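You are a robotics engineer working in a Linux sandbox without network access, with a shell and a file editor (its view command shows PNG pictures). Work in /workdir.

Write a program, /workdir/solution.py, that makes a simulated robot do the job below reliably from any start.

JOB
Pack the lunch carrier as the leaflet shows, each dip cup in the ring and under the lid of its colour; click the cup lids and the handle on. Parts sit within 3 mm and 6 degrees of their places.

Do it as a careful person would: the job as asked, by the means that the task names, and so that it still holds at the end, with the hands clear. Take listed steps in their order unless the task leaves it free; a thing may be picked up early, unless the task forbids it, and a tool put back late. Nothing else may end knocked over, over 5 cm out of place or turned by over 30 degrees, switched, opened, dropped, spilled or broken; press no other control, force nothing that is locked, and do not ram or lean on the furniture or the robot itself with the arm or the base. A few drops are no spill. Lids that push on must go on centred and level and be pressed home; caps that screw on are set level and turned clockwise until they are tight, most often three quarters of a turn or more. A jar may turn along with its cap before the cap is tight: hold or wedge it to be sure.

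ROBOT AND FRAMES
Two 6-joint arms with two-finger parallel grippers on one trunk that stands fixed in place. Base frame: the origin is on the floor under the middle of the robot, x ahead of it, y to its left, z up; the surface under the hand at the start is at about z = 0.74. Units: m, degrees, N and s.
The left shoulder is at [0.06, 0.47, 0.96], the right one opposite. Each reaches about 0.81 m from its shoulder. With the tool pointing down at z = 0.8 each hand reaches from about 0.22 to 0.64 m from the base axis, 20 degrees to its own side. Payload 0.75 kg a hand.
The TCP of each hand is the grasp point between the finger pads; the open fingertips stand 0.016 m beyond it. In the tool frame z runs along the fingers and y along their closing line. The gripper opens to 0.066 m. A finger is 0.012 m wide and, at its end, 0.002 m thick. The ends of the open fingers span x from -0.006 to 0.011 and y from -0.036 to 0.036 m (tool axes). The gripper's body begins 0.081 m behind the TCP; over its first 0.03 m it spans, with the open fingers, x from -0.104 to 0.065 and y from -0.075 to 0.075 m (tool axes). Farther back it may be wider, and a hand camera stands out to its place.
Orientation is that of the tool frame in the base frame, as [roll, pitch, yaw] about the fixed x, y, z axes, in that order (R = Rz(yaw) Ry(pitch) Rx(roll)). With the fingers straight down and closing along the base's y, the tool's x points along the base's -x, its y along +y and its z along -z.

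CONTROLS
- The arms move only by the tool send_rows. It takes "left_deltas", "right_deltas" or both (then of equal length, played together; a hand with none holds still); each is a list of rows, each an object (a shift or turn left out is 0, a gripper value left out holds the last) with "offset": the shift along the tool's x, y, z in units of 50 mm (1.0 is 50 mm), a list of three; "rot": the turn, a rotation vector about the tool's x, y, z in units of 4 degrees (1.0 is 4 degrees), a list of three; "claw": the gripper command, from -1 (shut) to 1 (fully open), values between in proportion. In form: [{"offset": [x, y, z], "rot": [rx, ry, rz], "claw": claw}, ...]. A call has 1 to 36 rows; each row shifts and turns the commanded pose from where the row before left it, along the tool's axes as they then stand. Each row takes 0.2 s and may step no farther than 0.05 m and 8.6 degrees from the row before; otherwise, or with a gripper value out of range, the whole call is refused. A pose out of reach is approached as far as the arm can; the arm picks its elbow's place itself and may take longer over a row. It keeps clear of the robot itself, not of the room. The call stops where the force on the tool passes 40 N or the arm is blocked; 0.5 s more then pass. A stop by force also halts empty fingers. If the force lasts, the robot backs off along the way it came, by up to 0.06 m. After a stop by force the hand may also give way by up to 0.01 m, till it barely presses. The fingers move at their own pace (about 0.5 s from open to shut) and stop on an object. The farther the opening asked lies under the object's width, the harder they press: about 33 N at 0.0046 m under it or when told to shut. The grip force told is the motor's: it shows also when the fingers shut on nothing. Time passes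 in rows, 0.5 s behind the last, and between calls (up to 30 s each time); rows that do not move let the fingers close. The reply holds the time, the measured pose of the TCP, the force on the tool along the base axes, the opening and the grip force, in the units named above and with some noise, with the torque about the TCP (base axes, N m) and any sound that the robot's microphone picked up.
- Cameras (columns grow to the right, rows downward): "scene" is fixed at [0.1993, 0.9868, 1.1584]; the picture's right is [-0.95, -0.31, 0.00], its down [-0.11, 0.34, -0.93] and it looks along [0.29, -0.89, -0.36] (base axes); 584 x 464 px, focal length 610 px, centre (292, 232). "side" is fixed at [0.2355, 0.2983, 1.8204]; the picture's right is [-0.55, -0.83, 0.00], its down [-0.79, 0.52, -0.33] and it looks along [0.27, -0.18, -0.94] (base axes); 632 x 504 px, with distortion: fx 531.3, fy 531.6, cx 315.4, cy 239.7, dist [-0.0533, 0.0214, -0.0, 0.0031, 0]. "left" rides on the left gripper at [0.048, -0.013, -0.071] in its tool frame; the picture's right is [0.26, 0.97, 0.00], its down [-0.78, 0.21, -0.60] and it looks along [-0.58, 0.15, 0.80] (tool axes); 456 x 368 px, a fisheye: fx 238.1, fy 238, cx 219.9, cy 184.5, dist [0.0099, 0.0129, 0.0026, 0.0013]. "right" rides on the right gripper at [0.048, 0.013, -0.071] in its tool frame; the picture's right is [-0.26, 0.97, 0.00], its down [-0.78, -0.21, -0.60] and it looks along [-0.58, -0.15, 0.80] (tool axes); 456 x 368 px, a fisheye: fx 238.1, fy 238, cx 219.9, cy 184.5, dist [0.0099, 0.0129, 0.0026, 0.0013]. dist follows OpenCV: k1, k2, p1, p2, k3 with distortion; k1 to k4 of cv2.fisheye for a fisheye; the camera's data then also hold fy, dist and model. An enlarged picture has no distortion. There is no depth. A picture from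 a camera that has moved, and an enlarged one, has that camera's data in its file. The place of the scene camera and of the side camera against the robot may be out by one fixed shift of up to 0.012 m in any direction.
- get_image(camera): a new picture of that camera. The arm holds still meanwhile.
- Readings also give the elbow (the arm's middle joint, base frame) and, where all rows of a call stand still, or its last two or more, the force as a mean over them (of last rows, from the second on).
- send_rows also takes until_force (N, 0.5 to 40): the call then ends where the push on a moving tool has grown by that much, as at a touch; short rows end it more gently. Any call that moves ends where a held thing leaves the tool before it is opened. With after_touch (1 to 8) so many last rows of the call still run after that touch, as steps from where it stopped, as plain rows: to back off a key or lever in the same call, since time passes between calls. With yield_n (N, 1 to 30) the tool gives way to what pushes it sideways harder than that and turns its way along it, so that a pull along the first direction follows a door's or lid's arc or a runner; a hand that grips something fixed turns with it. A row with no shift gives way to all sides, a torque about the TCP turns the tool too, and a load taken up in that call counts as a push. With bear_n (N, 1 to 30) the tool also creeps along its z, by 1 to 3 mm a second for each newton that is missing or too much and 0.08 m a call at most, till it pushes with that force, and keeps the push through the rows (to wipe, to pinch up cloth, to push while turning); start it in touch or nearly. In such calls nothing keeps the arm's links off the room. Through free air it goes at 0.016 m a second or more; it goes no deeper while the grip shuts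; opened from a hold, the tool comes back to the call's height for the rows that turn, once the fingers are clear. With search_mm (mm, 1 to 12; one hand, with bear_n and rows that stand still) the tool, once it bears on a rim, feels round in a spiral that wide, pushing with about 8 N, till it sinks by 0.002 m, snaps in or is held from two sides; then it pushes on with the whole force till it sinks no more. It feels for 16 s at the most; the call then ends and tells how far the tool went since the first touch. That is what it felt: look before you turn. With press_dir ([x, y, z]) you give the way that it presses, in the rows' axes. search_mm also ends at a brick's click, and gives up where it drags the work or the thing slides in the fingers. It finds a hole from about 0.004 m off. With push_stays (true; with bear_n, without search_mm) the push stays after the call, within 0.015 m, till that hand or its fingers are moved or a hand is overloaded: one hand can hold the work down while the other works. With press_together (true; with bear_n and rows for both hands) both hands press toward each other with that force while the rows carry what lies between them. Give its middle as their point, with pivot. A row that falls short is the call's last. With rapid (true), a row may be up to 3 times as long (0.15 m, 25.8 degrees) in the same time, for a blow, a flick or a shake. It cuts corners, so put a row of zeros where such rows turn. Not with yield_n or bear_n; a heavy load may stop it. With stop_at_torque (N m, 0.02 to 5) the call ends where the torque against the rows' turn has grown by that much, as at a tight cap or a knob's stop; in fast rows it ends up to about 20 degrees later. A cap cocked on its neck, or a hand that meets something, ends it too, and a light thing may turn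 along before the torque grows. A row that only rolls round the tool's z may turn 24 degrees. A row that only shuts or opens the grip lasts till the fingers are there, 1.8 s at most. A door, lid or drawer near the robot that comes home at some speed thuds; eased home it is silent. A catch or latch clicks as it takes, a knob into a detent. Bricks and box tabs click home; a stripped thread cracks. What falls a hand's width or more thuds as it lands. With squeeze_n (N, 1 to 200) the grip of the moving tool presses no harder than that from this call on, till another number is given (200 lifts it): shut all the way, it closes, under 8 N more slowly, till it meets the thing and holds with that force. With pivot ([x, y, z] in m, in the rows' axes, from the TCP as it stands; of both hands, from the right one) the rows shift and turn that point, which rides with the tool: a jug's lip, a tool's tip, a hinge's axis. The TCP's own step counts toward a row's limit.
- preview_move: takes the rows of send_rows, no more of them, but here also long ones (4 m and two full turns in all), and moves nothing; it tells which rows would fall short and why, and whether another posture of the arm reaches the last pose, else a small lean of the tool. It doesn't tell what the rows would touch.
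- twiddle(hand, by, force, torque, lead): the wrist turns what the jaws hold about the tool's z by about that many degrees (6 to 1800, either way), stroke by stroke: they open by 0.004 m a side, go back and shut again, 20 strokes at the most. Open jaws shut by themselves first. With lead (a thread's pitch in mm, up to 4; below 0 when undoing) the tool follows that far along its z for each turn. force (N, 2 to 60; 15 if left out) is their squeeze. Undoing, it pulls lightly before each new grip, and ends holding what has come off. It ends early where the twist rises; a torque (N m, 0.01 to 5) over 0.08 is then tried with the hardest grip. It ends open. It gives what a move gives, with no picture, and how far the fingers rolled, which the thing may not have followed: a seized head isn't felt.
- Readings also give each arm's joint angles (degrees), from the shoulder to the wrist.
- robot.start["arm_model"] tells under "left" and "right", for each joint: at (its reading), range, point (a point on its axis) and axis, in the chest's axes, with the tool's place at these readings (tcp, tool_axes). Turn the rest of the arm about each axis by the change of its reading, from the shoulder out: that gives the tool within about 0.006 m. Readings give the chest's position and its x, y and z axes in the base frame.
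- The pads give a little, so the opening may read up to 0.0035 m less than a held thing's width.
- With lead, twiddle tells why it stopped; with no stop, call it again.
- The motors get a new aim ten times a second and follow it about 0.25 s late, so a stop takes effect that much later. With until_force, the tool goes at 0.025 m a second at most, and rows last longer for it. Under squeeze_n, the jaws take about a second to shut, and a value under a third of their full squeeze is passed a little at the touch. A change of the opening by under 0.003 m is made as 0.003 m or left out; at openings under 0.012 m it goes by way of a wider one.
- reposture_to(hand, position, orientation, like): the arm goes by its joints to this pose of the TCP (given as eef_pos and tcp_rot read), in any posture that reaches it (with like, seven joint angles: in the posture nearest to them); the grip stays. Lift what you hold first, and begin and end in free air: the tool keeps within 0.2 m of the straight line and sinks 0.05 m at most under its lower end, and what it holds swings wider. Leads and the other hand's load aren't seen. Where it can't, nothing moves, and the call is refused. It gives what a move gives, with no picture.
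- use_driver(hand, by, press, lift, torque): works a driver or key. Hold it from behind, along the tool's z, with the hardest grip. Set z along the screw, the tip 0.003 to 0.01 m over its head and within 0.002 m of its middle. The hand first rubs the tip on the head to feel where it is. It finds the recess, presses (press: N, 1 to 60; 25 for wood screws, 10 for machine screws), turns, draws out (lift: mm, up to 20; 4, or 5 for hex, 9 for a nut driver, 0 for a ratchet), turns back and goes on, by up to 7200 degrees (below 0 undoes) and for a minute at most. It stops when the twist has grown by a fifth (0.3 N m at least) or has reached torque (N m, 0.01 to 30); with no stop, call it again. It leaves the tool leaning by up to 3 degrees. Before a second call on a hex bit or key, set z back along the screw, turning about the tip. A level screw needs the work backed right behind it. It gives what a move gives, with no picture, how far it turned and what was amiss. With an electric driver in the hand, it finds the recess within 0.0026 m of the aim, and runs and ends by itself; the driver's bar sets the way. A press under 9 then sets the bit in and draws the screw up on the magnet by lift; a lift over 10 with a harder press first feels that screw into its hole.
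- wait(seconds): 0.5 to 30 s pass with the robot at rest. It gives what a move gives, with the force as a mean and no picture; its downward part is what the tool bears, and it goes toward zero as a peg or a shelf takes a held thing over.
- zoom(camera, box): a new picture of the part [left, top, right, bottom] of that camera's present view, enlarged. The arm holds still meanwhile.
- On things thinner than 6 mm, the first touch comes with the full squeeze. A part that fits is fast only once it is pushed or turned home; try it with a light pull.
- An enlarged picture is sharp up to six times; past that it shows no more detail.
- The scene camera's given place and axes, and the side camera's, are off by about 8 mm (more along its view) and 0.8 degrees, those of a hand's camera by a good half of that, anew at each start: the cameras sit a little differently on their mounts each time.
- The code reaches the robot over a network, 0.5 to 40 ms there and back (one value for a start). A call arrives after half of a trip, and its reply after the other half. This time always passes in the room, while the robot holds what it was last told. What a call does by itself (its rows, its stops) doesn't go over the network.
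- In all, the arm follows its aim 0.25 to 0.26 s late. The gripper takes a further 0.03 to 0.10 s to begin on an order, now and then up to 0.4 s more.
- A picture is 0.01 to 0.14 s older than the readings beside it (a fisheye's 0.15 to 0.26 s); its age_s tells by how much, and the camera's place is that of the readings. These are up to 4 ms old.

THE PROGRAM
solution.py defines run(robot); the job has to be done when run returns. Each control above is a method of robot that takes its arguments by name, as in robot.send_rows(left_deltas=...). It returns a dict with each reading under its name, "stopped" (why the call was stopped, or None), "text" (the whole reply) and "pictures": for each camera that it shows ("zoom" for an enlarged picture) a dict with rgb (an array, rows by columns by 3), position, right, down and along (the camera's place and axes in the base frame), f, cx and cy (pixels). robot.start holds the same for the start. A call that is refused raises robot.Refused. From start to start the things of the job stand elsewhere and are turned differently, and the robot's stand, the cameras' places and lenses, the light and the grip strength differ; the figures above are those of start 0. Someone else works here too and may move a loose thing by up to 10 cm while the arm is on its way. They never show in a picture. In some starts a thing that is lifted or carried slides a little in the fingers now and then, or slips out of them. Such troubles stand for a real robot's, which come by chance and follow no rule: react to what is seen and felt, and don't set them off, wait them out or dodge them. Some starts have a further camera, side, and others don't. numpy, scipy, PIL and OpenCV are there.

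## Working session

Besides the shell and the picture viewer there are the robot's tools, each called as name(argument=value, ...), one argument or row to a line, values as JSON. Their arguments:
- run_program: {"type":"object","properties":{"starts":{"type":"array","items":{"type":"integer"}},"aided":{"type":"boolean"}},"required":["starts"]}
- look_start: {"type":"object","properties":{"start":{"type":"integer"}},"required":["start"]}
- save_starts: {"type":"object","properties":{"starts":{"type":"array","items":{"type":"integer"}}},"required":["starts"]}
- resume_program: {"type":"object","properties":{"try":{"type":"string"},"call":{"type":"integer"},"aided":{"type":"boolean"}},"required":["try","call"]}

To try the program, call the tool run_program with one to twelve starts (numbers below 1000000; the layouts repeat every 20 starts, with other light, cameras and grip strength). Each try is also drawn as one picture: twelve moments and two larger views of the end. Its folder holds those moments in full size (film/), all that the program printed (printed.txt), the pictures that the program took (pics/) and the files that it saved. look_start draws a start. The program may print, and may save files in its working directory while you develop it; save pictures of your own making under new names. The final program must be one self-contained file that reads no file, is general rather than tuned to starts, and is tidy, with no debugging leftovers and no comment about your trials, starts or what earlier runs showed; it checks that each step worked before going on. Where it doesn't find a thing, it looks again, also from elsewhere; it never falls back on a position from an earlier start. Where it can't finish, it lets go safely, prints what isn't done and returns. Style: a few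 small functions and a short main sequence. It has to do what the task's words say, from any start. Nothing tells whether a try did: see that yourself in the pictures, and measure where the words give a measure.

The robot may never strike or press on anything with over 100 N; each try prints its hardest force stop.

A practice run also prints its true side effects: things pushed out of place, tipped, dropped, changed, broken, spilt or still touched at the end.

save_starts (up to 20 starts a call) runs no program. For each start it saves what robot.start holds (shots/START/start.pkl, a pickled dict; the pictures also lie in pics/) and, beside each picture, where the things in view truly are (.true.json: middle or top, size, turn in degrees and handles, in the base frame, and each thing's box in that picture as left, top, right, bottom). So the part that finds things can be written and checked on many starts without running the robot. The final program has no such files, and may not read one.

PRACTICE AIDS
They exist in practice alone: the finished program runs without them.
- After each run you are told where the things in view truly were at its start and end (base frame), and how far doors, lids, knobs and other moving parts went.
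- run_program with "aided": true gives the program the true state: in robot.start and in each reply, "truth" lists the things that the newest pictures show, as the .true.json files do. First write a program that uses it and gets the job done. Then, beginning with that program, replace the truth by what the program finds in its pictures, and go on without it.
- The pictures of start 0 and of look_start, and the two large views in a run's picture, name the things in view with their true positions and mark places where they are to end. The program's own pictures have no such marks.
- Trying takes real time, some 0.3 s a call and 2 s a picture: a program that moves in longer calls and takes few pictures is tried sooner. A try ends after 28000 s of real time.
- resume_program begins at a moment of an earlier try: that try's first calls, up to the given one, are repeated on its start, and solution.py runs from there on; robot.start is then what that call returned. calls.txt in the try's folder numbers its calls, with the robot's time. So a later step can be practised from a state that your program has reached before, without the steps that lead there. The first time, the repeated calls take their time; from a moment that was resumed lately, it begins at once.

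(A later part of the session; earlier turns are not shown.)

```bash
cd /workdir/dev; ls -la; wc -l *.py; cat a_geom.py b_shapes.py
```

```text
total 332
drwxr-xr-x 3 agent agent  4096 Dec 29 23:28 .
drwxr-xr-x 8 agent agent  4096 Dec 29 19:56 ..
-rw-r--r-- 1 agent agent  2365 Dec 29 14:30 a_geom.py
-rw-r--r-- 1 agent agent  7218 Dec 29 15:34 b_shapes.py
drwxr-xr-x 2 agent agent  4096 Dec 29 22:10 bak041
-rw-r--r-- 1 agent agent  2877 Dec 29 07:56 base0.py
-rwxr-xr-x 1 agent agent    55 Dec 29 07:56 build.sh
-rw-r--r-- 1 agent agent 10211 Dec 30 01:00 c_view.py
-rw-r--r-- 1 agent agent   473 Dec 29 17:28 chk.py
-rwxr-xr-x 1 agent agent   299 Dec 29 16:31 ctx.sh
-rw-r--r-- 1 agent agent 11756 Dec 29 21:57 d_arm.py
-rw-r--r-- 1 agent agent  1219 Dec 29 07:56 e1.py
-rw-r--r-- 1 agent agent  2071 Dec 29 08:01 e2.py
-rw-r--r-- 1 agent agent  1355 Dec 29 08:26 e3.py
-rw-r--r-- 1 agent agent  3248 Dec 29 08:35 e4.py
-rw-r--r-- 1 agent agent   559 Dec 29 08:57 e5.py
-rw-r--r-- 1 agent agent 11541 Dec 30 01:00 e_world.py
-rw-r--r-- 1 agent agent   271 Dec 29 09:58 ed.py
-rw-r--r-- 1 agent agent  6565 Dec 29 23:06 f_plan.py
-rw-r--r-- 1 agent agent  4716 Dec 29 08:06 fit0.py
-rw-r--r-- 1 agent agent 17076 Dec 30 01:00 g_steps.py
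-rw-r--r-- 1 agent agent  1514 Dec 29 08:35 lay.py
-rwxr-xr-x 1 agent agent   177 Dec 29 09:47 lg.sh
-rw-r--r-- 1 agent agent   392 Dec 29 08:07 load.py
-rwxr-xr-x 1 agent agent   523 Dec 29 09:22 mk.sh
-rw-r--r-- 1 agent agent 11954 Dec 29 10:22 old_g1.txt
-rw-r--r-- 1 agent agent 23474 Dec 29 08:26 p1_core.py
-rw-r--r-- 1 agent agent  4989 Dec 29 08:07 shapes0.py
-rw-r--r-- 1 agent agent  1041 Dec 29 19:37 t_bias.py
-rw-r--r-- 1 agent agent  1595 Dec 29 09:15 t_cal.py
-rw-r--r-- 1 agent agent   976 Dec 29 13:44 t_cal2.py
-rw-r--r-- 1 agent agent   917 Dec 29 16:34 t_fr.py
-rw-r--r-- 1 agent agent   686 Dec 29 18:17 t_fr2.py
-rw-r--r-- 1 agent agent  1360 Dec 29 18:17 t_hop.py
-rw-r--r-- 1 agent agent   802 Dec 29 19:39 t_loc2.py
-rw-r--r-- 1 agent agent  1796 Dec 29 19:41 t_loc3.py
-rw-r--r-- 1 agent agent  1662 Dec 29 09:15 t_log.py
-rw-r--r-- 1 agent agent   540 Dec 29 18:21 t_pl2.py
-rw-r--r-- 1 agent agent  1479 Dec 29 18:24 t_pl3.py
-rw-r--r-- 1 agent agent  3126 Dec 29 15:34 t_plan.py
-rw-r--r-- 1 agent agent   862 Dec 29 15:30 t_q.py
-rw-r--r-- 1 agent agent   563 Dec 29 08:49 t_res.py
-rw-r--r-- 1 agent agent   931 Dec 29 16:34 t_set.py
-rw-r--r-- 1 agent agent   964 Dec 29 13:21 t_stiff.py
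-rw-r--r-- 1 agent agent  1645 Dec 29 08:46 t_survey.py
-rw-r--r-- 1 agent agent   614 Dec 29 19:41 t_sway.py
-rw-r--r-- 1 agent agent   585 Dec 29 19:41 t_sway2.py
-rw-r--r-- 1 agent agent  2240 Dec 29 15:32 t_watch.py
-rw-r--r-- 1 agent agent   945 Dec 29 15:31 t_z.py
-rw-r--r-- 1 agent agent  1314 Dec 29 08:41 tl.py
-rw-r--r-- 1 agent agent  1068 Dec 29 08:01 view0.py
-rw-r--r-- 1 agent agent  1623 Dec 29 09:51 x_bench.py
-rw-r--r-- 1 agent agent  1549 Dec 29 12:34 x_cap.py
-rw-r--r-- 1 agent agent   979 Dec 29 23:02 x_drop.py
-rw-r--r-- 1 agent agent  1534 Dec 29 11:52 x_prev.py
-rw-r--r-- 1 agent agent   259 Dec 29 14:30 x_pull.py
-rw-r--r-- 1 agent agent   685 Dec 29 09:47 x_stair.py
-rw-r--r-- 1 agent agent  1512 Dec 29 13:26 x_sync.py
-rw-r--r-- 1 agent agent  7785 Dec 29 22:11 z_dbg.py
    82 a_geom.py
   169 b_shapes.py
    62 base0.py
   169 c_view.py
     7 chk.py
   220 d_arm.py
    23 e1.py
    35 e2.py
    21 e3.py
    45 e4.py
    10 e5.py
   232 e_world.py
     4 ed.py
   115 f_plan.py
    82 fit0.py
   383 g_steps.py
    16 lay.py
     7 load.py
   493 p1_core.py
    84 shapes0.py
    15 t_bias.py
    23 t_cal.py
    14 t_cal2.py
    12 t_fr.py
    10 t_fr2.py
    21 t_hop.py
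    16 t_loc2.py
    26 t_loc3.py
    22 t_log.py
     6 t_pl2.py
    21 t_pl3.py
    43 t_plan.py
    13 t_q.py
    11 t_res.py
    18 t_set.py
    22 t_stiff.py
    28 t_survey.py
    10 t_sway.py
     8 t_sway2.py
    43 t_watch.py
    11 t_z.py
    22 tl.py
    19 view0.py
    26 x_bench.py
    24 x_cap.py
    18 x_drop.py
    24 x_prev.py
     3 x_pull.py
    17 x_stair.py
    25 x_sync.py
   116 z_dbg.py
  2946 total
"""Pack the lunch carrier.

Every part is found by fitting its outline to the edges in the hand cameras' pictures. It is then
picked up, brought into line over its place while a camera watches both, lowered, and checked.
"""
from contextlib import suppress
from dataclasses import dataclass
from functools import partial
from itertools import product

import cv2
import numpy as np
from numpy.linalg import inv, norm
from scipy.spatial import cKDTree
from scipy.spatial.transform import Rotation

TABLE, TRAY = 0.74, 0.744                   # heights of the table top and of a tray's floor
POST, POST_TOP = 0.076, 0.168               # a post's distance from the frame's middle; its height
BASE, TIN_HEIGHT, RIM = 0.006, 0.05, 0.0626
TIN_FLOOR, RING, RING_CIRCLE = 0.007, 0.0074, 0.0337
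EAR, PITCH, BAR = 0.0334, 0.045, 0.0522    # heights: a tin's ears, a stacked tin, the handle's bar
SEATS = {'blue tin': 0.007, 'red tin': 0.052, 'yellow tin': 0.097, 'lid': 0.142, 'handle': 0.153}
CAP_SEAT = 0.021
TIP = np.array([0.0034, 0, 0.016])          # between the fingertips, in the tool frame
OPEN = 0.066
UP = np.array([0, 0, 1.0])
DOWN = np.diag([-1.0, 1, -1, 1])            # tool pointing down, closing along y


class Failed(Exception):
    """A step did not work."""


class Lost(Failed):
    """The carrier is not seen where it stood."""


# ---------------------------------------------------------------- geometry

def shift(x=0.0, y=0.0, z=0.0):
    T = np.eye(4)
    T[:3, 3] = x, y, z
    return T


def turn(x=0.0, y=0.0, z=0.0):
    """The pose turned by a rotation vector in degrees."""
    T = np.eye(4)
    T[:3, :3] = cv2.Rodrigues(np.radians([x, y, z]))[0]
    return T


def angles(T):
    """The rotation vector of a pose, in degrees."""
    return Rotation.from_matrix(T[:3, :3]).as_rotvec(degrees=True)


def turn_about(point, vector):
    return shift(*point) @ turn(*vector) @ shift(*-np.asarray(point))


def apply(T, points):
    return np.asarray(points) @ T[:3, :3].T + T[:3, 3]


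def unit(v):
    return v / (norm(v, axis=-1, keepdims=True) + 1e-12)


def heading(v):
    return np.degrees(np.arctan2(v[1], v[0]))


def wrap(angle, period=360):
    return (angle + period / 2) % period - period / 2


def lean(T):
    """The rotation vector, in degrees, that would stand a pose upright."""
    return np.degrees(np.cross(T[:3, 2], UP))


# ---------------------------------------------------------------- outlines
# An outline takes the eye's place in the part's frame and gives the edges seen from there, as
# pieces (points, directions along the edge, directions out of the part, kind of contrast).

def circle(radius, z, count, x=0.0):
    a = (np.arange(count) + 0.5) * 2 * np.pi / count
    out = np.c_[np.cos(a), np.sin(a), 0 * a]
    return out * radius + [x, 0, z], np.cross(UP, out), out


def segment(a, b, count, out):
    a, b = np.array(a, float), np.array(b, float)
    points = a + np.outer((np.arange(count) + 1) / (count + 1), b - a)
    return points, np.tile(unit(b - a), (count, 1)), np.tile(out, (count, 1))


def tube(points, along, radius, eye, kind):
    out = unit(np.cross(along, points - eye))
    return [(points + s * radius * out, along, s * out, kind) for s in (-1, 1)]


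def cylinder(a, b, radius, eye, kind, count, ends=(0, 1), inner=False):
    """A cylinder's silhouette; with inner, also the edge between its side and its visible end."""
    a, b = np.array(a, float), np.array(b, float)
    axis = unit(b - a)
    side = eye - a - (eye - a) @ axis * axis
    front, across, limb = unit(side), np.cross(axis, unit(side)), radius / max(radius, norm(side))
    pieces = []
    for s in (-1, 1) if limb < 0.8 else ():
        out = front * limb + s * across * np.sqrt(1 - limb ** 2)
        steps = max(2, int(count * norm(b - a) / (2 * np.pi * max(radius, 0.008))))
        pieces.append((*segment(a + radius * out, b + radius * out, steps, out), kind))
    ring = circle(1, 0, count)[0]
    out, facing = ring[:, :2] @ [front, across], ring[:, 0] > limb
    for middle, up in [((a, -axis), (b, axis))[i] for i in ends]:
        capped = (eye - middle) @ up > 0
        for seen, contrast in (facing != capped, kind), (facing & capped & inner, 'any'):
            pieces.append((middle + radius * out[seen], np.cross(axis, out[seen]), out[seen] + up, contrast))
    return pieces


def only(pieces, test):
    masks = [test(piece[0]) for piece in pieces]
    return [(p[m], along[m], out[m], kind) for (p, along, out, kind), m in zip(pieces, masks)]


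def clear_of(eye, radius, low, high, solid=True):
    """A test for points not hidden from the eye by an upright cylinder, or by its wall alone."""
    def test(points):
        ray = points[:, None] + unit(eye - points)[:, None] * np.linspace(0.001, 0.16, 80)[:, None]
        r = np.hypot(ray[..., 0], ray[..., 1])
        return ~((r < radius) & (solid | (r > radius - 0.005)) & (ray[..., 2] > low) & (ray[..., 2] < high)).any(1)
    return test


def placed(outline, T, eye):
    """An outline as seen in another frame, in which its part has the pose T."""
    R = T[:3, :3].T
    return [(apply(T, p), along @ R, out @ R, kind) for p, along, out, kind in outline(apply(inv(T), eye))]


def finger_edges(gap, side, back=0.03):
    """A finger's outer and inner edge, each from its tip to so far back."""
    tips = np.array([[0.0083, 0.0019, 0.016], [-0.0015, 0, 0.016]])
    slopes = np.array([[0.204, 0.436, -1], [-0.347, 0.097, -1]])
    return (np.stack([tips, tips + back * slopes], 1) + [0, gap / 2, 0]) * [1, side, 1]


def fingers_outline(eye):
    pieces = []
    for s in -1, 1:
        outer, inner = finger_edges(OPEN, s)
        pieces += [(*segment(*outer, 20, (1, 0.3 * s, 0)), 'dark'), (*segment(*inner, 20, (-1, -s, 0)), 'dark'),
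                   (*segment(outer[0] - [0, 0.0019 * s, 0], inner[0], 8, (0, -s, 1)), 'dark')]
    return pieces


def tray_outline(eye):
    corners = [(-0.17, -0.155), (0.17, -0.155), (0.17, 0.155), (-0.17, 0.155)]
    return [(*segment((*a, 0.013), (*b, 0.013), 24, (*np.add(a, b), 0)), 'pale')
            for a, b in zip(corners, corners[1:] + corners[:1])]


def posts_outline(eye):
    pieces = []
    for x in -POST, POST:
        pieces += cylinder((x, 0, BASE), (x, 0, POST_TOP - 0.002), 0.003, eye, 'any', 14, ends=())
        pieces.append((*circle(0.0015, POST_TOP, 8, x), 'any'))
    return pieces


def disc_outline(eye):
    return [(*circle(0.0655, BASE, 90), 'pale')]


def frame_outline(eye):
    pieces = only(disc_outline(eye), lambda p: abs(p[:, 1]) > 0.012)
    for s in -1, 1:
        corners = np.array([(0.066, -0.01, BASE), (0.085, -0.01, BASE), (0.085, 0.01, BASE), (0.066, 0.01, BASE)])
        corners[:, 0] *= s
        pieces += [(*segment(a, b, 6, np.cross(b - a, UP)), 'any') for a, b in zip(corners, corners[1:])]
    return pieces + posts_outline(eye)


def rim_outline(eye):
    return tube(*circle(RIM, 0.0486, 100)[:2], 0.0015, eye, 'dark')


def ears_outline(eye):
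    pieces = []
    for x in -POST, POST:
        pieces += cylinder((x, 0, EAR), (x, 0, 0.0424), 0.00925, eye, 'any', 24, inner=True)
        pieces.append((*circle(0.006, 0.0424, 16, x), 'any'))
    return pieces


def tin_outline(colour, eye):
    wall = cylinder((0, 0, 0.0045), (0, 0, 0.046), 0.0636, eye, colour, 60, ends=(0,))
    return rim_outline(eye) + only(ears_outline(eye), clear_of(eye, 0.064, 0, TIN_HEIGHT)) + wall


def ring_outline(colour, eye):
    points, along, out = circle(0.01796, 0.0064, 48)
    foot = only([(*circle(0.0206, 0, 48), colour)], lambda p: p @ eye > 0.0103 * norm(eye[:2]) + 0.0004)
    return [(*circle(0.0206, RING, 48), colour), (points, along, -out, colour)] + foot


def cup_outline(colour, eye):
    return cylinder((0, 0, 0.0008), (0, 0, 0.026), 0.01685, eye, colour, 60)


def cup_top_outline(colour, eye):
    return only(cup_outline(colour, eye), lambda p: p[:, 2] > 0.012) + only([(*circle(0.0165, 0.027, 60), 'any')], lambda p: p @ (eye * [1, 1, 0]) > 0)


def cap_outline(colour, eye):
    top = cylinder((0, 0, 0), (0, 0, 0.0105), 0.0188, eye, colour, 60, ends=(1,), inner=True)[-2:]
    return top + cylinder((0, 0, 0.0003), (0, 0, 0.009), 0.0197, eye, colour, 60, ends=(0,))


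def lid_outline(eye):
    return (cylinder((0, 0, 0.005), (0, 0, 0.0075), 0.064, eye, 'blue', 100)
            + cylinder((0, 0, 0.0215), (0, 0, 0.0294), 0.0119, eye, 'dark', 30))


def stack_outline(packed, eye):
    """The frame with these tins, and perhaps the lid, packed into it."""
    if not packed:
        return frame_outline(eye)
    top = SEATS[packed[:3][-1]] + PITCH
    pieces = only(posts_outline(eye), lambda p: (p[:, 2] > top) | ((top - p[:, 2]) % PITCH > 0.02))
    for name in packed[:-1]:
        pieces += placed(ears_outline, shift(z=SEATS[name]), eye)
    return only(pieces, clear_of(eye, 0.064, 0, top + 0.005)) + placed(PARTS[packed[-1]].outline, shift(z=SEATS[packed[-1]]), eye)


def handle_outline(eye):
    pieces = cylinder((-0.0361, 0, BAR), (0.0361, 0, BAR), 0.00894, eye, 'wood', 36)
    bend, radius = np.linspace(0, np.pi / 2, 7), 0.01585
    wire = np.r_[np.linspace((0.04, 0, BAR), (0.057, 0, BAR), 6),
                 np.c_[POST - radius * (1 - np.sin(bend)), 0 * bend, BAR - radius * (1 - np.cos(bend))],
                 np.linspace((POST, 0, 0.033), (POST, 0, 0.026), 3)]
    for s in -1, 1:
        points = wire * [s, 1, 1]
        pieces += tube(points, unit(np.gradient(points, axis=0)), 0.003, eye, 'any')
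        pieces += cylinder((s * POST, 0, 0), (s * POST, 0, 0.02135), 0.00894, eye, 'any', 24, inner=True)
    return pieces
```

```bash
cd /workdir/dev; cat c_view.py d_arm.py
```

```text
# ---------------------------------------------------------------- pictures

# Hue, its tolerance, and the chroma of a clear patch, in the plane of log(R / G) and log(G / B).
PAINTS = {'red': (3, 15, 0.45), 'wood': (24, 20, 0.45), 'yellow': (76, 17, 0.68), 'green': (140, 40, 0.12),
          'blue': (240, 30, 0.3), 'pale': (235, 180, 0)}
TYPICAL = {'red': 0.4 + 0.04j, 'yellow': 0.2 + 0.55j, 'green': -0.35 + 0.35j, 'blue': -0.1 - 0.15j}


def chroma(colour):
    return colour[..., 0] - colour[..., 1] + 1j * (colour[..., 1] - colour[..., 2])


class View:
    """A picture with its camera's pose, to which outlines are fitted."""

    def __init__(self, picture, pose):
        self.picture, self.pose = picture, pose
        colour = np.log(cv2.GaussianBlur(np.float32(picture['rgb']), (0, 0), 0.8) + 30)
        self.free = np.ones(colour.shape[:2], np.uint8)
        self.layers, self.paint = {'any': colour, 'dark': -1.7 * colour.max(2)}, {}
        for kind, (hue, tolerance, _) in PAINTS.items():
            turned = chroma(colour) * np.exp(-1j * np.radians(hue))
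            self.layers[kind] = np.float32(2.5 * turned.real)
            self.paint[kind] = np.float32(abs(turned) * (abs(np.angle(turned, deg=True)) <= tolerance))

    def project(self, points):
        p, local = self.picture, (np.asarray(points) - self.pose[:3, 3]) @ self.pose[:3, :3]
        scale = 1 / np.maximum(local[..., 2], 1e-3)
        if p.get('model') == 'fisheye':
            r = np.hypot(local[..., 0], local[..., 1]) + 1e-12
            angle = np.arctan2(r, local[..., 2])
            scale = angle * np.polyval([*p['dist'][::-1], 1], angle ** 2) / r
        return local[..., :2] * scale[..., None] * [p['f'], p.get('fy', p['f'])] + [p['cx'] - 0.5, p['cy'] - 0.5]

    def hide(self, points):
        """Leave out the part of the picture that these points span."""
        hull = cv2.convexHull(np.int32(np.clip(self.project(points), -9000, 9000)))
        cv2.fillConvexPoly(self.free, hull, 0)
        cv2.polylines(self.free, [hull], True, 0, 7)

    @staticmethod
    def sample(image, pixels):
        """An image at an array (rows, columns, 2) of pixels, always with an axis for channels."""
        pixels = np.float32(np.clip(pixels, -9000, 9000))
        mode = cv2.BORDER_CONSTANT if image.dtype == np.uint8 else cv2.BORDER_REPLICATE
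        return cv2.remap(image, pixels, None, cv2.INTER_LINEAR, borderMode=mode).reshape(*pixels.shape[:2], -1)

    def sees(self, points):
        return self.sample(self.free, self.project(points)[None])[0, :, 0] > 0

    def trace(self, outline, T):
        """For each kind of contrast: the outline's points, their pixels and their outward normals."""
        pieces = placed(outline, T, self.pose[:3, 3])
        for kind in dict.fromkeys(piece[3] for piece in pieces if len(piece[0])):
            points, along, out = (np.concatenate([p[i] for p in pieces if p[3] == kind]) for i in range(3))
            pixels = self.project(points)
            normals = unit(self.project(points + 1e-4 * along) - pixels)[:, ::-1] * [1, -1]
            normals *= np.sign(((self.project(points + 1e-4 * unit(out)) - pixels) * normals).sum(1))[:, None]
            yield kind, points, pixels, normals

    def patches(self, colour, z):
        """The middles of the strong and the faint patches of a paint, taken to lie at this height."""
        grid = np.stack(np.meshgrid(np.arange(0.2, 0.8, 0.002), np.arange(-0.6, 0.8, 0.002), z), -1)[:, :, 0]
        pixels, spots = self.project(grid), []
        for share in 1, 0.72:
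            mask = self.sample(self.free * (self.paint[colour] > share * PAINTS[colour][2]), pixels)
            _, _, stats, middles = cv2.connectedComponentsWithStats(mask)
            new = [grid[round(row), round(column)] for (column, row), area in zip(middles[1:], stats[1:, 4]) if area > 25]
            spots += [spot for spot in new if all(norm(spot - old) > 0.006 for old in spots)]
        return spots

    def painted(self, points, colour):
        """The share of these points at which the picture clearly shows a paint."""
        return np.mean(self.sample(self.paint[colour] * self.free, self.project(points)[None]) > PAINTS[colour][2])

    def colour_at(self, points):
        """The paint that comes nearest to what the picture shows at these points."""
        seen = chroma(np.median(self.sample(self.layers['any'], self.project(points)[None])[0], axis=0))
        return min(TYPICAL, key=lambda colour: abs(seen - TYPICAL[colour]))

    def across(self, point):
        """Two directions across the view at a point, and the size of a pixel there."""
        ways = np.linalg.svd([point - self.pose[:3, 3]])[2][1:]
        return ways, 1e-3 / norm(self.project(point + 1e-3 * ways) - self.project(point), axis=1).mean()

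    def search(self, outline, poses, span, fineness=14, level=False):
        """Of these poses, each moved by up to span across the view or level, the one best on edges."""
        across, pixel = self.across(poses[0][:3, 3])
        blur = max(1.2, span / pixel / fineness)
        steps = np.linspace(-span, span, 2 * int(span / (1.3 * blur * pixel) + 0.5) + 1)
        moves = np.stack(np.meshgrid(steps, steps), -1).reshape(-1, 2) @ (np.eye(2, 3) if level else across)
        slopes, best = {}, (-1, poses[0])
        for T in poses:
            score, count = 0, 0
            for kind, points, _, normals in self.trace(outline, T):
                if kind not in slopes:
                    soft = cv2.GaussianBlur(self.layers[kind], (0, 0), blur)
                    slopes[kind] = [cv2.Sobel(soft, cv2.CV_32F, *d, scale=blur / 8) for d in ((1, 0), (0, 1))]
                at = self.project(points + moves[:, None])
                gx, gy = (self.sample(g, at) for g in slopes[kind])
                slope = gx * normals[:, :1] + gy * normals[:, 1:]
                slope = (slope ** 2).sum(2) if kind == 'any' else np.minimum(slope[..., 0], 0) ** 2
                skew = ((gx * normals[:, 1:] - gy * normals[:, :1]) ** 2).sum(2)
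                free = self.sample(self.free, at)[..., 0] > 0
                score = score + np.where(free, slope / (slope + 0.04 ** 2 + 6 * skew), 0.2).sum(1)
                count += len(points)
            if score.max() / count > best[0]:
                best = score.max() / count, shift(*moves[score.argmax()]) @ T
        return best[1], blur, best[0]

    def edges(self, kind, pixels, normals, reach):
        """Along each normal: where edges lie, how clear they are, and whether the point is in view."""
        steps = np.arange(-reach, reach + 1.0)
        line = pixels[:, None] + normals[:, None] * steps[:, None]
        a, b, c = (self.sample(self.layers[kind], line + k * normals[:, None, ::-1] * [1, -1]) for k in (-1.5, 0, 1.5))
        slope = np.gradient(a + b + c, axis=1) / 3
        slope = norm(slope, axis=2) if kind == 'any' else -slope[..., 0]
        before, here, after = slope[:, :-2], slope[:, 1:-1], slope[:, 2:]
        free = self.sample(self.free, line)[..., 0] > 0
        skew = 0.8 * norm(c - a, axis=2)[:, 1:-1]
        weight = (here > np.maximum(before, 0)) * (here >= after) * here ** 2 / (here ** 2 + 0.05 ** 2 + skew ** 2)
        offset = steps[1:-1] + np.clip(0.5 * (before - after) / np.minimum(before - 2 * here + after, -1e-9), -0.5, 0.5)
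        return offset, weight * free[:, 1:-1], free[:, reach]

    def fit(self, outline, T, blur, slack):
        """Draw the outline on to the nearest edges, ever more finely.

        slack: how far the pose may be out (m along the axes, degrees about them).
        Gives the pose, the share of the outline in view that lies on edges, and the covariance.
        """
        first, prior = T, 1 / np.r_[slack[:3], np.radians(slack[3:])] ** 2
        finest = max(0.7, 0.00025 / self.across(T[:3, 3])[1])
        for width in [*np.geomspace(max(2 * blur, finest), finest, 9), finest]:
            traced = list(self.trace(outline, T))
            points, pixels, normals = (np.concatenate([t[i] for t in traced]) for i in (1, 2, 3))
            found = [self.edges(kind, px, n, int(3 * width + 3)) for kind, _, px, n in traced]
            offset, weight, seen = map(np.concatenate, zip(*found))
            G = np.stack([((self.project(points + 1e-5 * e) - pixels) * normals).sum(1) / 1e-5 for e in np.eye(3)], 1)
            J, step = np.c_[G, np.cross(points - T[:3, 3], G)], np.zeros(6)
            gone = np.r_[T[:3, 3] - first[:3, 3], np.radians(angles(T @ inv(first)))]
            for _ in range(4):
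                pull = weight * np.exp(-0.5 * ((offset - (J @ step)[:, None]) / width) ** 2)
                match = pull.sum(1) / (pull.sum(1) + 0.15)
                target = (pull * offset).sum(1) / (pull.sum(1) + 1e-12)
                weighted = J.T * match / (2 * width) ** 2
                covariance = inv(weighted @ J + np.diag(prior))
                step = covariance @ (weighted @ target - prior * gone)
            T = shift(*step[:3]) @ turn_about(T[:3, 3], np.degrees(step[3:])) @ T
        return T, (match * seen).sum() / max(seen.sum(), 0.4 * len(seen)), covariance

    def locate(self, outline, poses, span, tilt=4.0):
        """Search and fit. A fit may stick at a wrong lean, so it is also tried from other leans."""
        T, blur, _ = self.search(outline, poses, span)
        slack = 0.015, 0.015, 0.015, tilt, tilt, 5
        unleaned = self.fit(outline, T, blur + 0.5, (*slack[:3], 0.2, 0.2, 5))[0]
        best = max(self.fit(outline, T, blur + 0.5, slack), self.fit(outline, unleaned, 0.5, slack), key=lambda fit: fit[1])
        while 0.3 < best[1] < 0.73:
            leaning = [turn_about(best[0][:3, 3], tilt / 2 * turn(z=a)[:3, 0]) @ best[0] for a in range(0, 360, 45)]
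            other = max((self.fit(outline, T, 1.5, slack) for T in leaning), key=lambda fit: fit[1])
            if other[1] < best[1] + 0.02:
                break
            best = other
        return best

    def refine(self, outline, T, slack):
        """Correct a pose that is nearly known, from as much of the outline as is in view."""
        return self.fit(outline, T, slack / self.across(T[:3, 3])[1] / 2, (slack, slack, slack, 0.5, 0.5, 1))


# ---------------------------------------------------------------- arms

UPPER, FORE, HAND = 0.3058, 0.3, 0.2
CRUISE = 1.02
WRIST_TO_TOOL = turn(y=-90) @ DOWN


def eased(steps):
    """Shares of a way from 0 to 1, with a gentle start and end and no step over 1 / steps."""
    share = np.linspace(0, 1, int(1.3 * steps) + 2)
    return share - 0.3 * np.sin(2 * np.pi * share) / (2 * np.pi)


def camera_pose(picture):
    T = shift(*picture['position'])
    T[:3, :3] = Rotation.from_matrix(np.transpose([picture[k] for k in ('right', 'down', 'along')])).as_matrix()
    return T


class Arm:
    """One arm. It learns how its tool truly leans and by how many degrees each joint trails its command."""

    def __init__(self, robot, side):
        self.robot, self.side = robot, side
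        self.shoulder = np.array(robot.start['arm_model'][side]['point'][1]) + robot.start['chest position']
        self.clicked = False                # whether a click was heard during the present step
        self.take(robot.start)
        self.wide = View(robot.start['pictures'][side], np.eye(4))
        self.camera = self.told_camera = inv(self.read) @ camera_pose(self.wide.picture)
        self.command = None                 # the pose last commanded, when it is known
        self.offsets, self.doubt = np.zeros(7), np.diag([2, 2, 2, 1.5, 2, 0.5, 0.5]) ** 2
        self.sag, self.friction = np.array([[0, 1.25, -0.6, 0, 0.35, 0], [0.15, 0.95, 0.5, 0.15, 0.25, 0.2]])
        self.finger_fit = 0.7
        self.load = self.held = None        # the name of the part in the fingers; its pose in the tool frame

    def take(self, reply):
        self.read = shift(*reply[self.side + '_eef_pos'])
        self.read[:3, :3] = Rotation.from_euler('xyz', reply[self.side + '_tcp_rot'], degrees=True).as_matrix()
        self.gap, self.force = reply[self.side + '_finger_gap'], np.array(reply[self.side + '_wrist_force'])
        self.reply, self.mount = reply, None
        self.clicked |= any(word in reply['text'] for word in ('snap', 'click'))

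    def wrist(self, T):
        return T[:3, 3] - HAND * T[:3, 2] - self.shoulder

    def joints(self, T):
        """The joint angles for a pose, in degrees: waist, shoulder, elbow and the wrist's three."""
        w = self.wrist(T)
        d = np.clip(norm(w), 0.05, UPPER + FORE - 1e-6)
        lift = np.degrees(np.arcsin(w[2] / norm(w)) + np.arccos((UPPER ** 2 + d ** 2 - FORE ** 2) / (2 * UPPER * d)))
        bend = np.degrees(np.arccos((d ** 2 - UPPER ** 2 - FORE ** 2) / (2 * UPPER * FORE)))
        M = inv(turn(z=heading(w)) @ turn(y=bend - lift)) @ T @ inv(WRIST_TO_TOOL)
        pitch = np.degrees(np.arccos(np.clip(M[0, 0], -1, 1)))
        return np.array([heading(w), lift, bend, heading((-M[2, 0], M[1, 0])), pitch, heading((M[0, 2], M[0, 1]))])

    def forward(self, q):
        return (shift(*self.shoulder) @ turn(z=q[0]) @ turn(y=-q[1]) @ shift(UPPER) @ turn(y=q[2]) @ shift(FORE)
                @ turn(x=q[3]) @ turn(y=q[4]) @ shift(HAND) @ turn(x=q[5]) @ WRIST_TO_TOOL)

    def reaches(self, T, stretch=0.594):
        T = self.as_read(T)
        q = self.joints(T)
        return 0.2 < norm(self.wrist(T)) < stretch and q[1] > 12 and abs(q[3]) < 150 and 15 < q[4] < 122 and abs(q[5]) < 165

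    def drawn_in(self, T, stretch):
        """The pose, moved towards the shoulder as far as needed to keep it within this stretch."""
        w = self.wrist(T)
        excess = max(0, norm(w[:2]) - np.sqrt(stretch ** 2 - w[2] ** 2))
        return shift(*-excess * unit(w[:2])) @ T

    def error_axes(self, T):
        """The axes about which the offsets of the joints and of the camera's mount turn the tool."""
        q = self.joints(T)
        forearm = turn(z=q[0]) @ turn(y=q[2] - q[1])
        return np.c_[UP, forearm[:3, 1], forearm[:3, 0], (forearm @ turn(x=q[3]))[:3, 1], T[:3, 2], T[:3, :2]]

    def as_read(self, T):
        return turn_about(T[:3, 3], -self.error_axes(T) @ self.offsets) @ T

    @property
    def pose(self):
        """Where the tool is thought to be."""
        return turn_about(self.read[:3, 3], self.error_axes(self.read) @ self.offsets) @ self.read

    def learn(self, T, covariance, square=False):
        """Improve the offsets from a thing seen at T that stands upright, or also square to the robot.

        Gives the pose of the thing, corrected.
        """
        axes, n = self.error_axes(self.read), 3 if square else 2
        misses = (lean(T) - heading(T[:, 0]) * UP)[:n]
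        noise = np.degrees(1) ** 2 * covariance[3:3 + n, 3:3 + n] + 0.3 ** 2 * np.eye(n)
        self.doubt = self.doubt + 0.15 ** 2 * np.eye(7)
        gain = self.doubt @ axes[:n].T @ inv(axes[:n] @ self.doubt @ axes[:n].T + noise)
        self.offsets = self.offsets + gain @ misses
        self.doubt = self.doubt - gain @ axes[:n] @ self.doubt
        return turn_about(self.read[:3, 3], axes @ gain @ misses) @ T

    def anchor(self):
        """Command the arm outright to stay where it is, so that the steps which follow start from a known pose."""
        self.command = self.forward(self.joints(self.read) + self.sag)
        with suppress(self.robot.Refused):
            self.take(self.robot.reposture_to(
                hand=self.side, position=self.command[:3, 3].tolist(), like=self.reply[self.side + '_joint angles'],
                orientation=Rotation.from_matrix(self.command[:3, :3]).as_euler('xyz', degrees=True).tolist()))

    def play(self, rows, **options):
        """Send rows, and tell whether they ran to their end. If not, the commanded pose is no longer known."""
        self.take(self.robot.send_rows(**{self.side + '_deltas': rows}, **options))
        if self.reply['stopped'] or 'out of reach' in self.reply['text']:
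            self.command = None
            return False
        return True

    def send(self, poses):
        """Command a series of poses, with more between them where a step is too long for one row."""
        rows = []
        for T in poses:
            step, self.command = inv(self.command) @ T, T
            count = int(max(norm(step[:3, 3]) / 0.048, norm(angles(step)) / 8.4)) + 1
            for k in range(count):
                offset = step[:3, 3] @ turn(*angles(step) * k / count)[:3, :3]
                rows.append({'offset': (offset / count / 0.05).tolist(), 'rot': (angles(step) / count / 4).tolist()})
        for first in range(0, len(rows), 36):
            if not self.play(rows[first:first + 36]):
                raise Failed(f"the {self.side} arm stopped: {self.reply['stopped'] or 'out of reach'}")

    def straight(self, goal, spin, stride):
        """The joint angles along the straight way to a pose, turning about the vertical by spin."""
        start = self.read
        way, rest = goal[:3, 3] - start[:3, 3], angles(inv(turn(z=spin) @ start) @ goal)
        poses = [shift(*s * way) @ turn_about(start[:3, 3], s * spin * UP) @ start @ turn(*s * rest)
                 for s in eased(max(norm(way) / stride, (abs(spin) + norm(rest)) / 7))]
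        return np.array([self.joints(self.drawn_in(T, 0.597)) for T in poses])

    def path(self, goal, stride):
        """The joint angles on the way to a pose: straight if the wrist can follow, or else joint by joint."""
        spin = wrap(2 * heading(Rotation.from_matrix((goal @ inv(self.read))[:3, :3]).as_quat()[:1:-1]))
        ways = [self.straight(goal, s, stride) for s in (spin, spin - np.copysign(360, spin))]
        first, change = ways[0][0], ways[0][-1] - ways[0][0]
        ways = [q for q in ways if q[:, 4].max() < 124 and abs(q[:, [3, 5]]).max() < 175 and abs(np.diff(q, axis=0)).max() < 20]
        return min(ways, key=len, default=first + np.outer(eased(abs(change).max() / 4), change))

    def move(self, T, stride=0.04, adapt=True):
        """Go straight to a pose, each joint commanded as far beyond it as it will trail.

        adapt: take what is missing at the end as sag; not for moves that may end on something.
        """
        if self.command is None:
            self.anchor()
        path = self.path(self.as_read(T), stride)
        poses, side = [], np.zeros(6)
        for q, change in zip(path[1:], np.diff(path, axis=0)):
            side = np.where(abs(change) > 0.04, np.sign(change), side)
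            poses.append(self.forward(q + self.sag + side * self.friction))
        self.send(poses + [poses[-1]])
        miss = adapt * np.clip(wrap(path[-1] - self.joints(self.read)), -0.8, 0.8)
        self.sag, self.friction = self.sag + 0.4 * miss, np.maximum(0.05, self.friction + 0.2 * side * miss)

    def above(self, T):
        """A pose over this one, at a height that clears everything."""
        return self.drawn_in(shift(z=max(0, CRUISE - T[2, 3])) @ T, 0.575)

    def travel(self, T):
        """Go up, across and down to a pose."""
        for end in self.pose, T:
            if end[2, 3] < CRUISE - 0.02:
                self.move(self.above(end))
        self.move(T)

    def park(self):
        T = shift(0.3, np.copysign(0.38, self.shoulder[1]), 1.05) @ DOWN
        if norm(self.read[:3, 3] - T[:3, 3]) > 0.02:
            self.travel(T)

    def stir(self, angle):
        """Circle twice from the wrist, so that a part which bears on a rim slips into place."""
        wrist = self.wrist(self.command) + self.shoulder
        self.send([turn_about(wrist, turn(z=36 * k)[:3, 0] * angle * min(1, k / 4, (28 - k) / 4)) @ self.command
                   for k in range(1, 29)])

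    def grip(self, gap, **options):
        """Set the fingers. A stop by force halts them, so they are then set once more."""
        rows = [{'claw': float(min(1, 2 * gap / OPEN - 1))}]
        if not self.play(rows, **options):
            self.play(rows, **options)

    def look(self, points=None, margin=0.0):
        """A picture by the hand's camera: the whole one, or enlarged about these points."""
        if points is None:
            picture = self.robot.get_image(camera=self.side)['pictures'][self.side]
        else:
            local = apply(inv(self.pose @ self.camera), points)
            pixels, size = self.wide.project(local), self.wide.free.shape[::-1]
            border = margin * self.wide.picture['f'] / norm(local, axis=1).mean()
            low = np.clip(pixels.min(0) - border, 0, np.subtract(size, 60))
            high = np.clip(pixels.max(0) + border, low + 60, size)
            picture = self.robot.zoom(camera=self.side, box=[int(k) for k in (*low, *high)])['pictures']['zoom']
        if self.mount is None:
            self.mount = inv(self.read) @ camera_pose(picture)
        self.read = camera_pose(picture) @ inv(self.mount)          # the arm creeps between its readings
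        view = View(picture, self.pose @ self.camera)
        self.hide_fingers(view)
        return view

    def hide_fingers(self, view):
        for s in -1, 1:
            edges = np.concatenate([finger_edges(self.gap, s, back) for back in (0.02, 0.04, 0.07)]).reshape(-1, 3)
            view.hide(apply(self.pose, np.r_[edges, [[-0.03, s * (self.gap / 2 + 0.035), -0.05]]]))

    def find_fingers(self):
        """Correct the camera's place on the hand by where it sees the open fingers."""
        view = self.look(apply(self.pose, [[0.02, -0.06, -0.014], [-0.03, 0.06, -0.014], [0.025, 0, 0.016]]))
        view.pose, view.free[:] = self.told_camera, 1
        towards = unit(TIP - self.told_camera[:3, 3])
        guesses = [shift(*d * towards) for d in np.arange(-0.016, 0.017, 0.002)]
        T, blur, _ = view.search(fingers_outline, guesses, 0.012)
        T, quality, _ = view.fit(fingers_outline, T, blur, (0.01, 0.01, 0.01, 0.3, 0.3, 0.3))
        if quality > self.finger_fit:
            self.finger_fit, self.camera = quality, inv(T) @ self.told_camera
```

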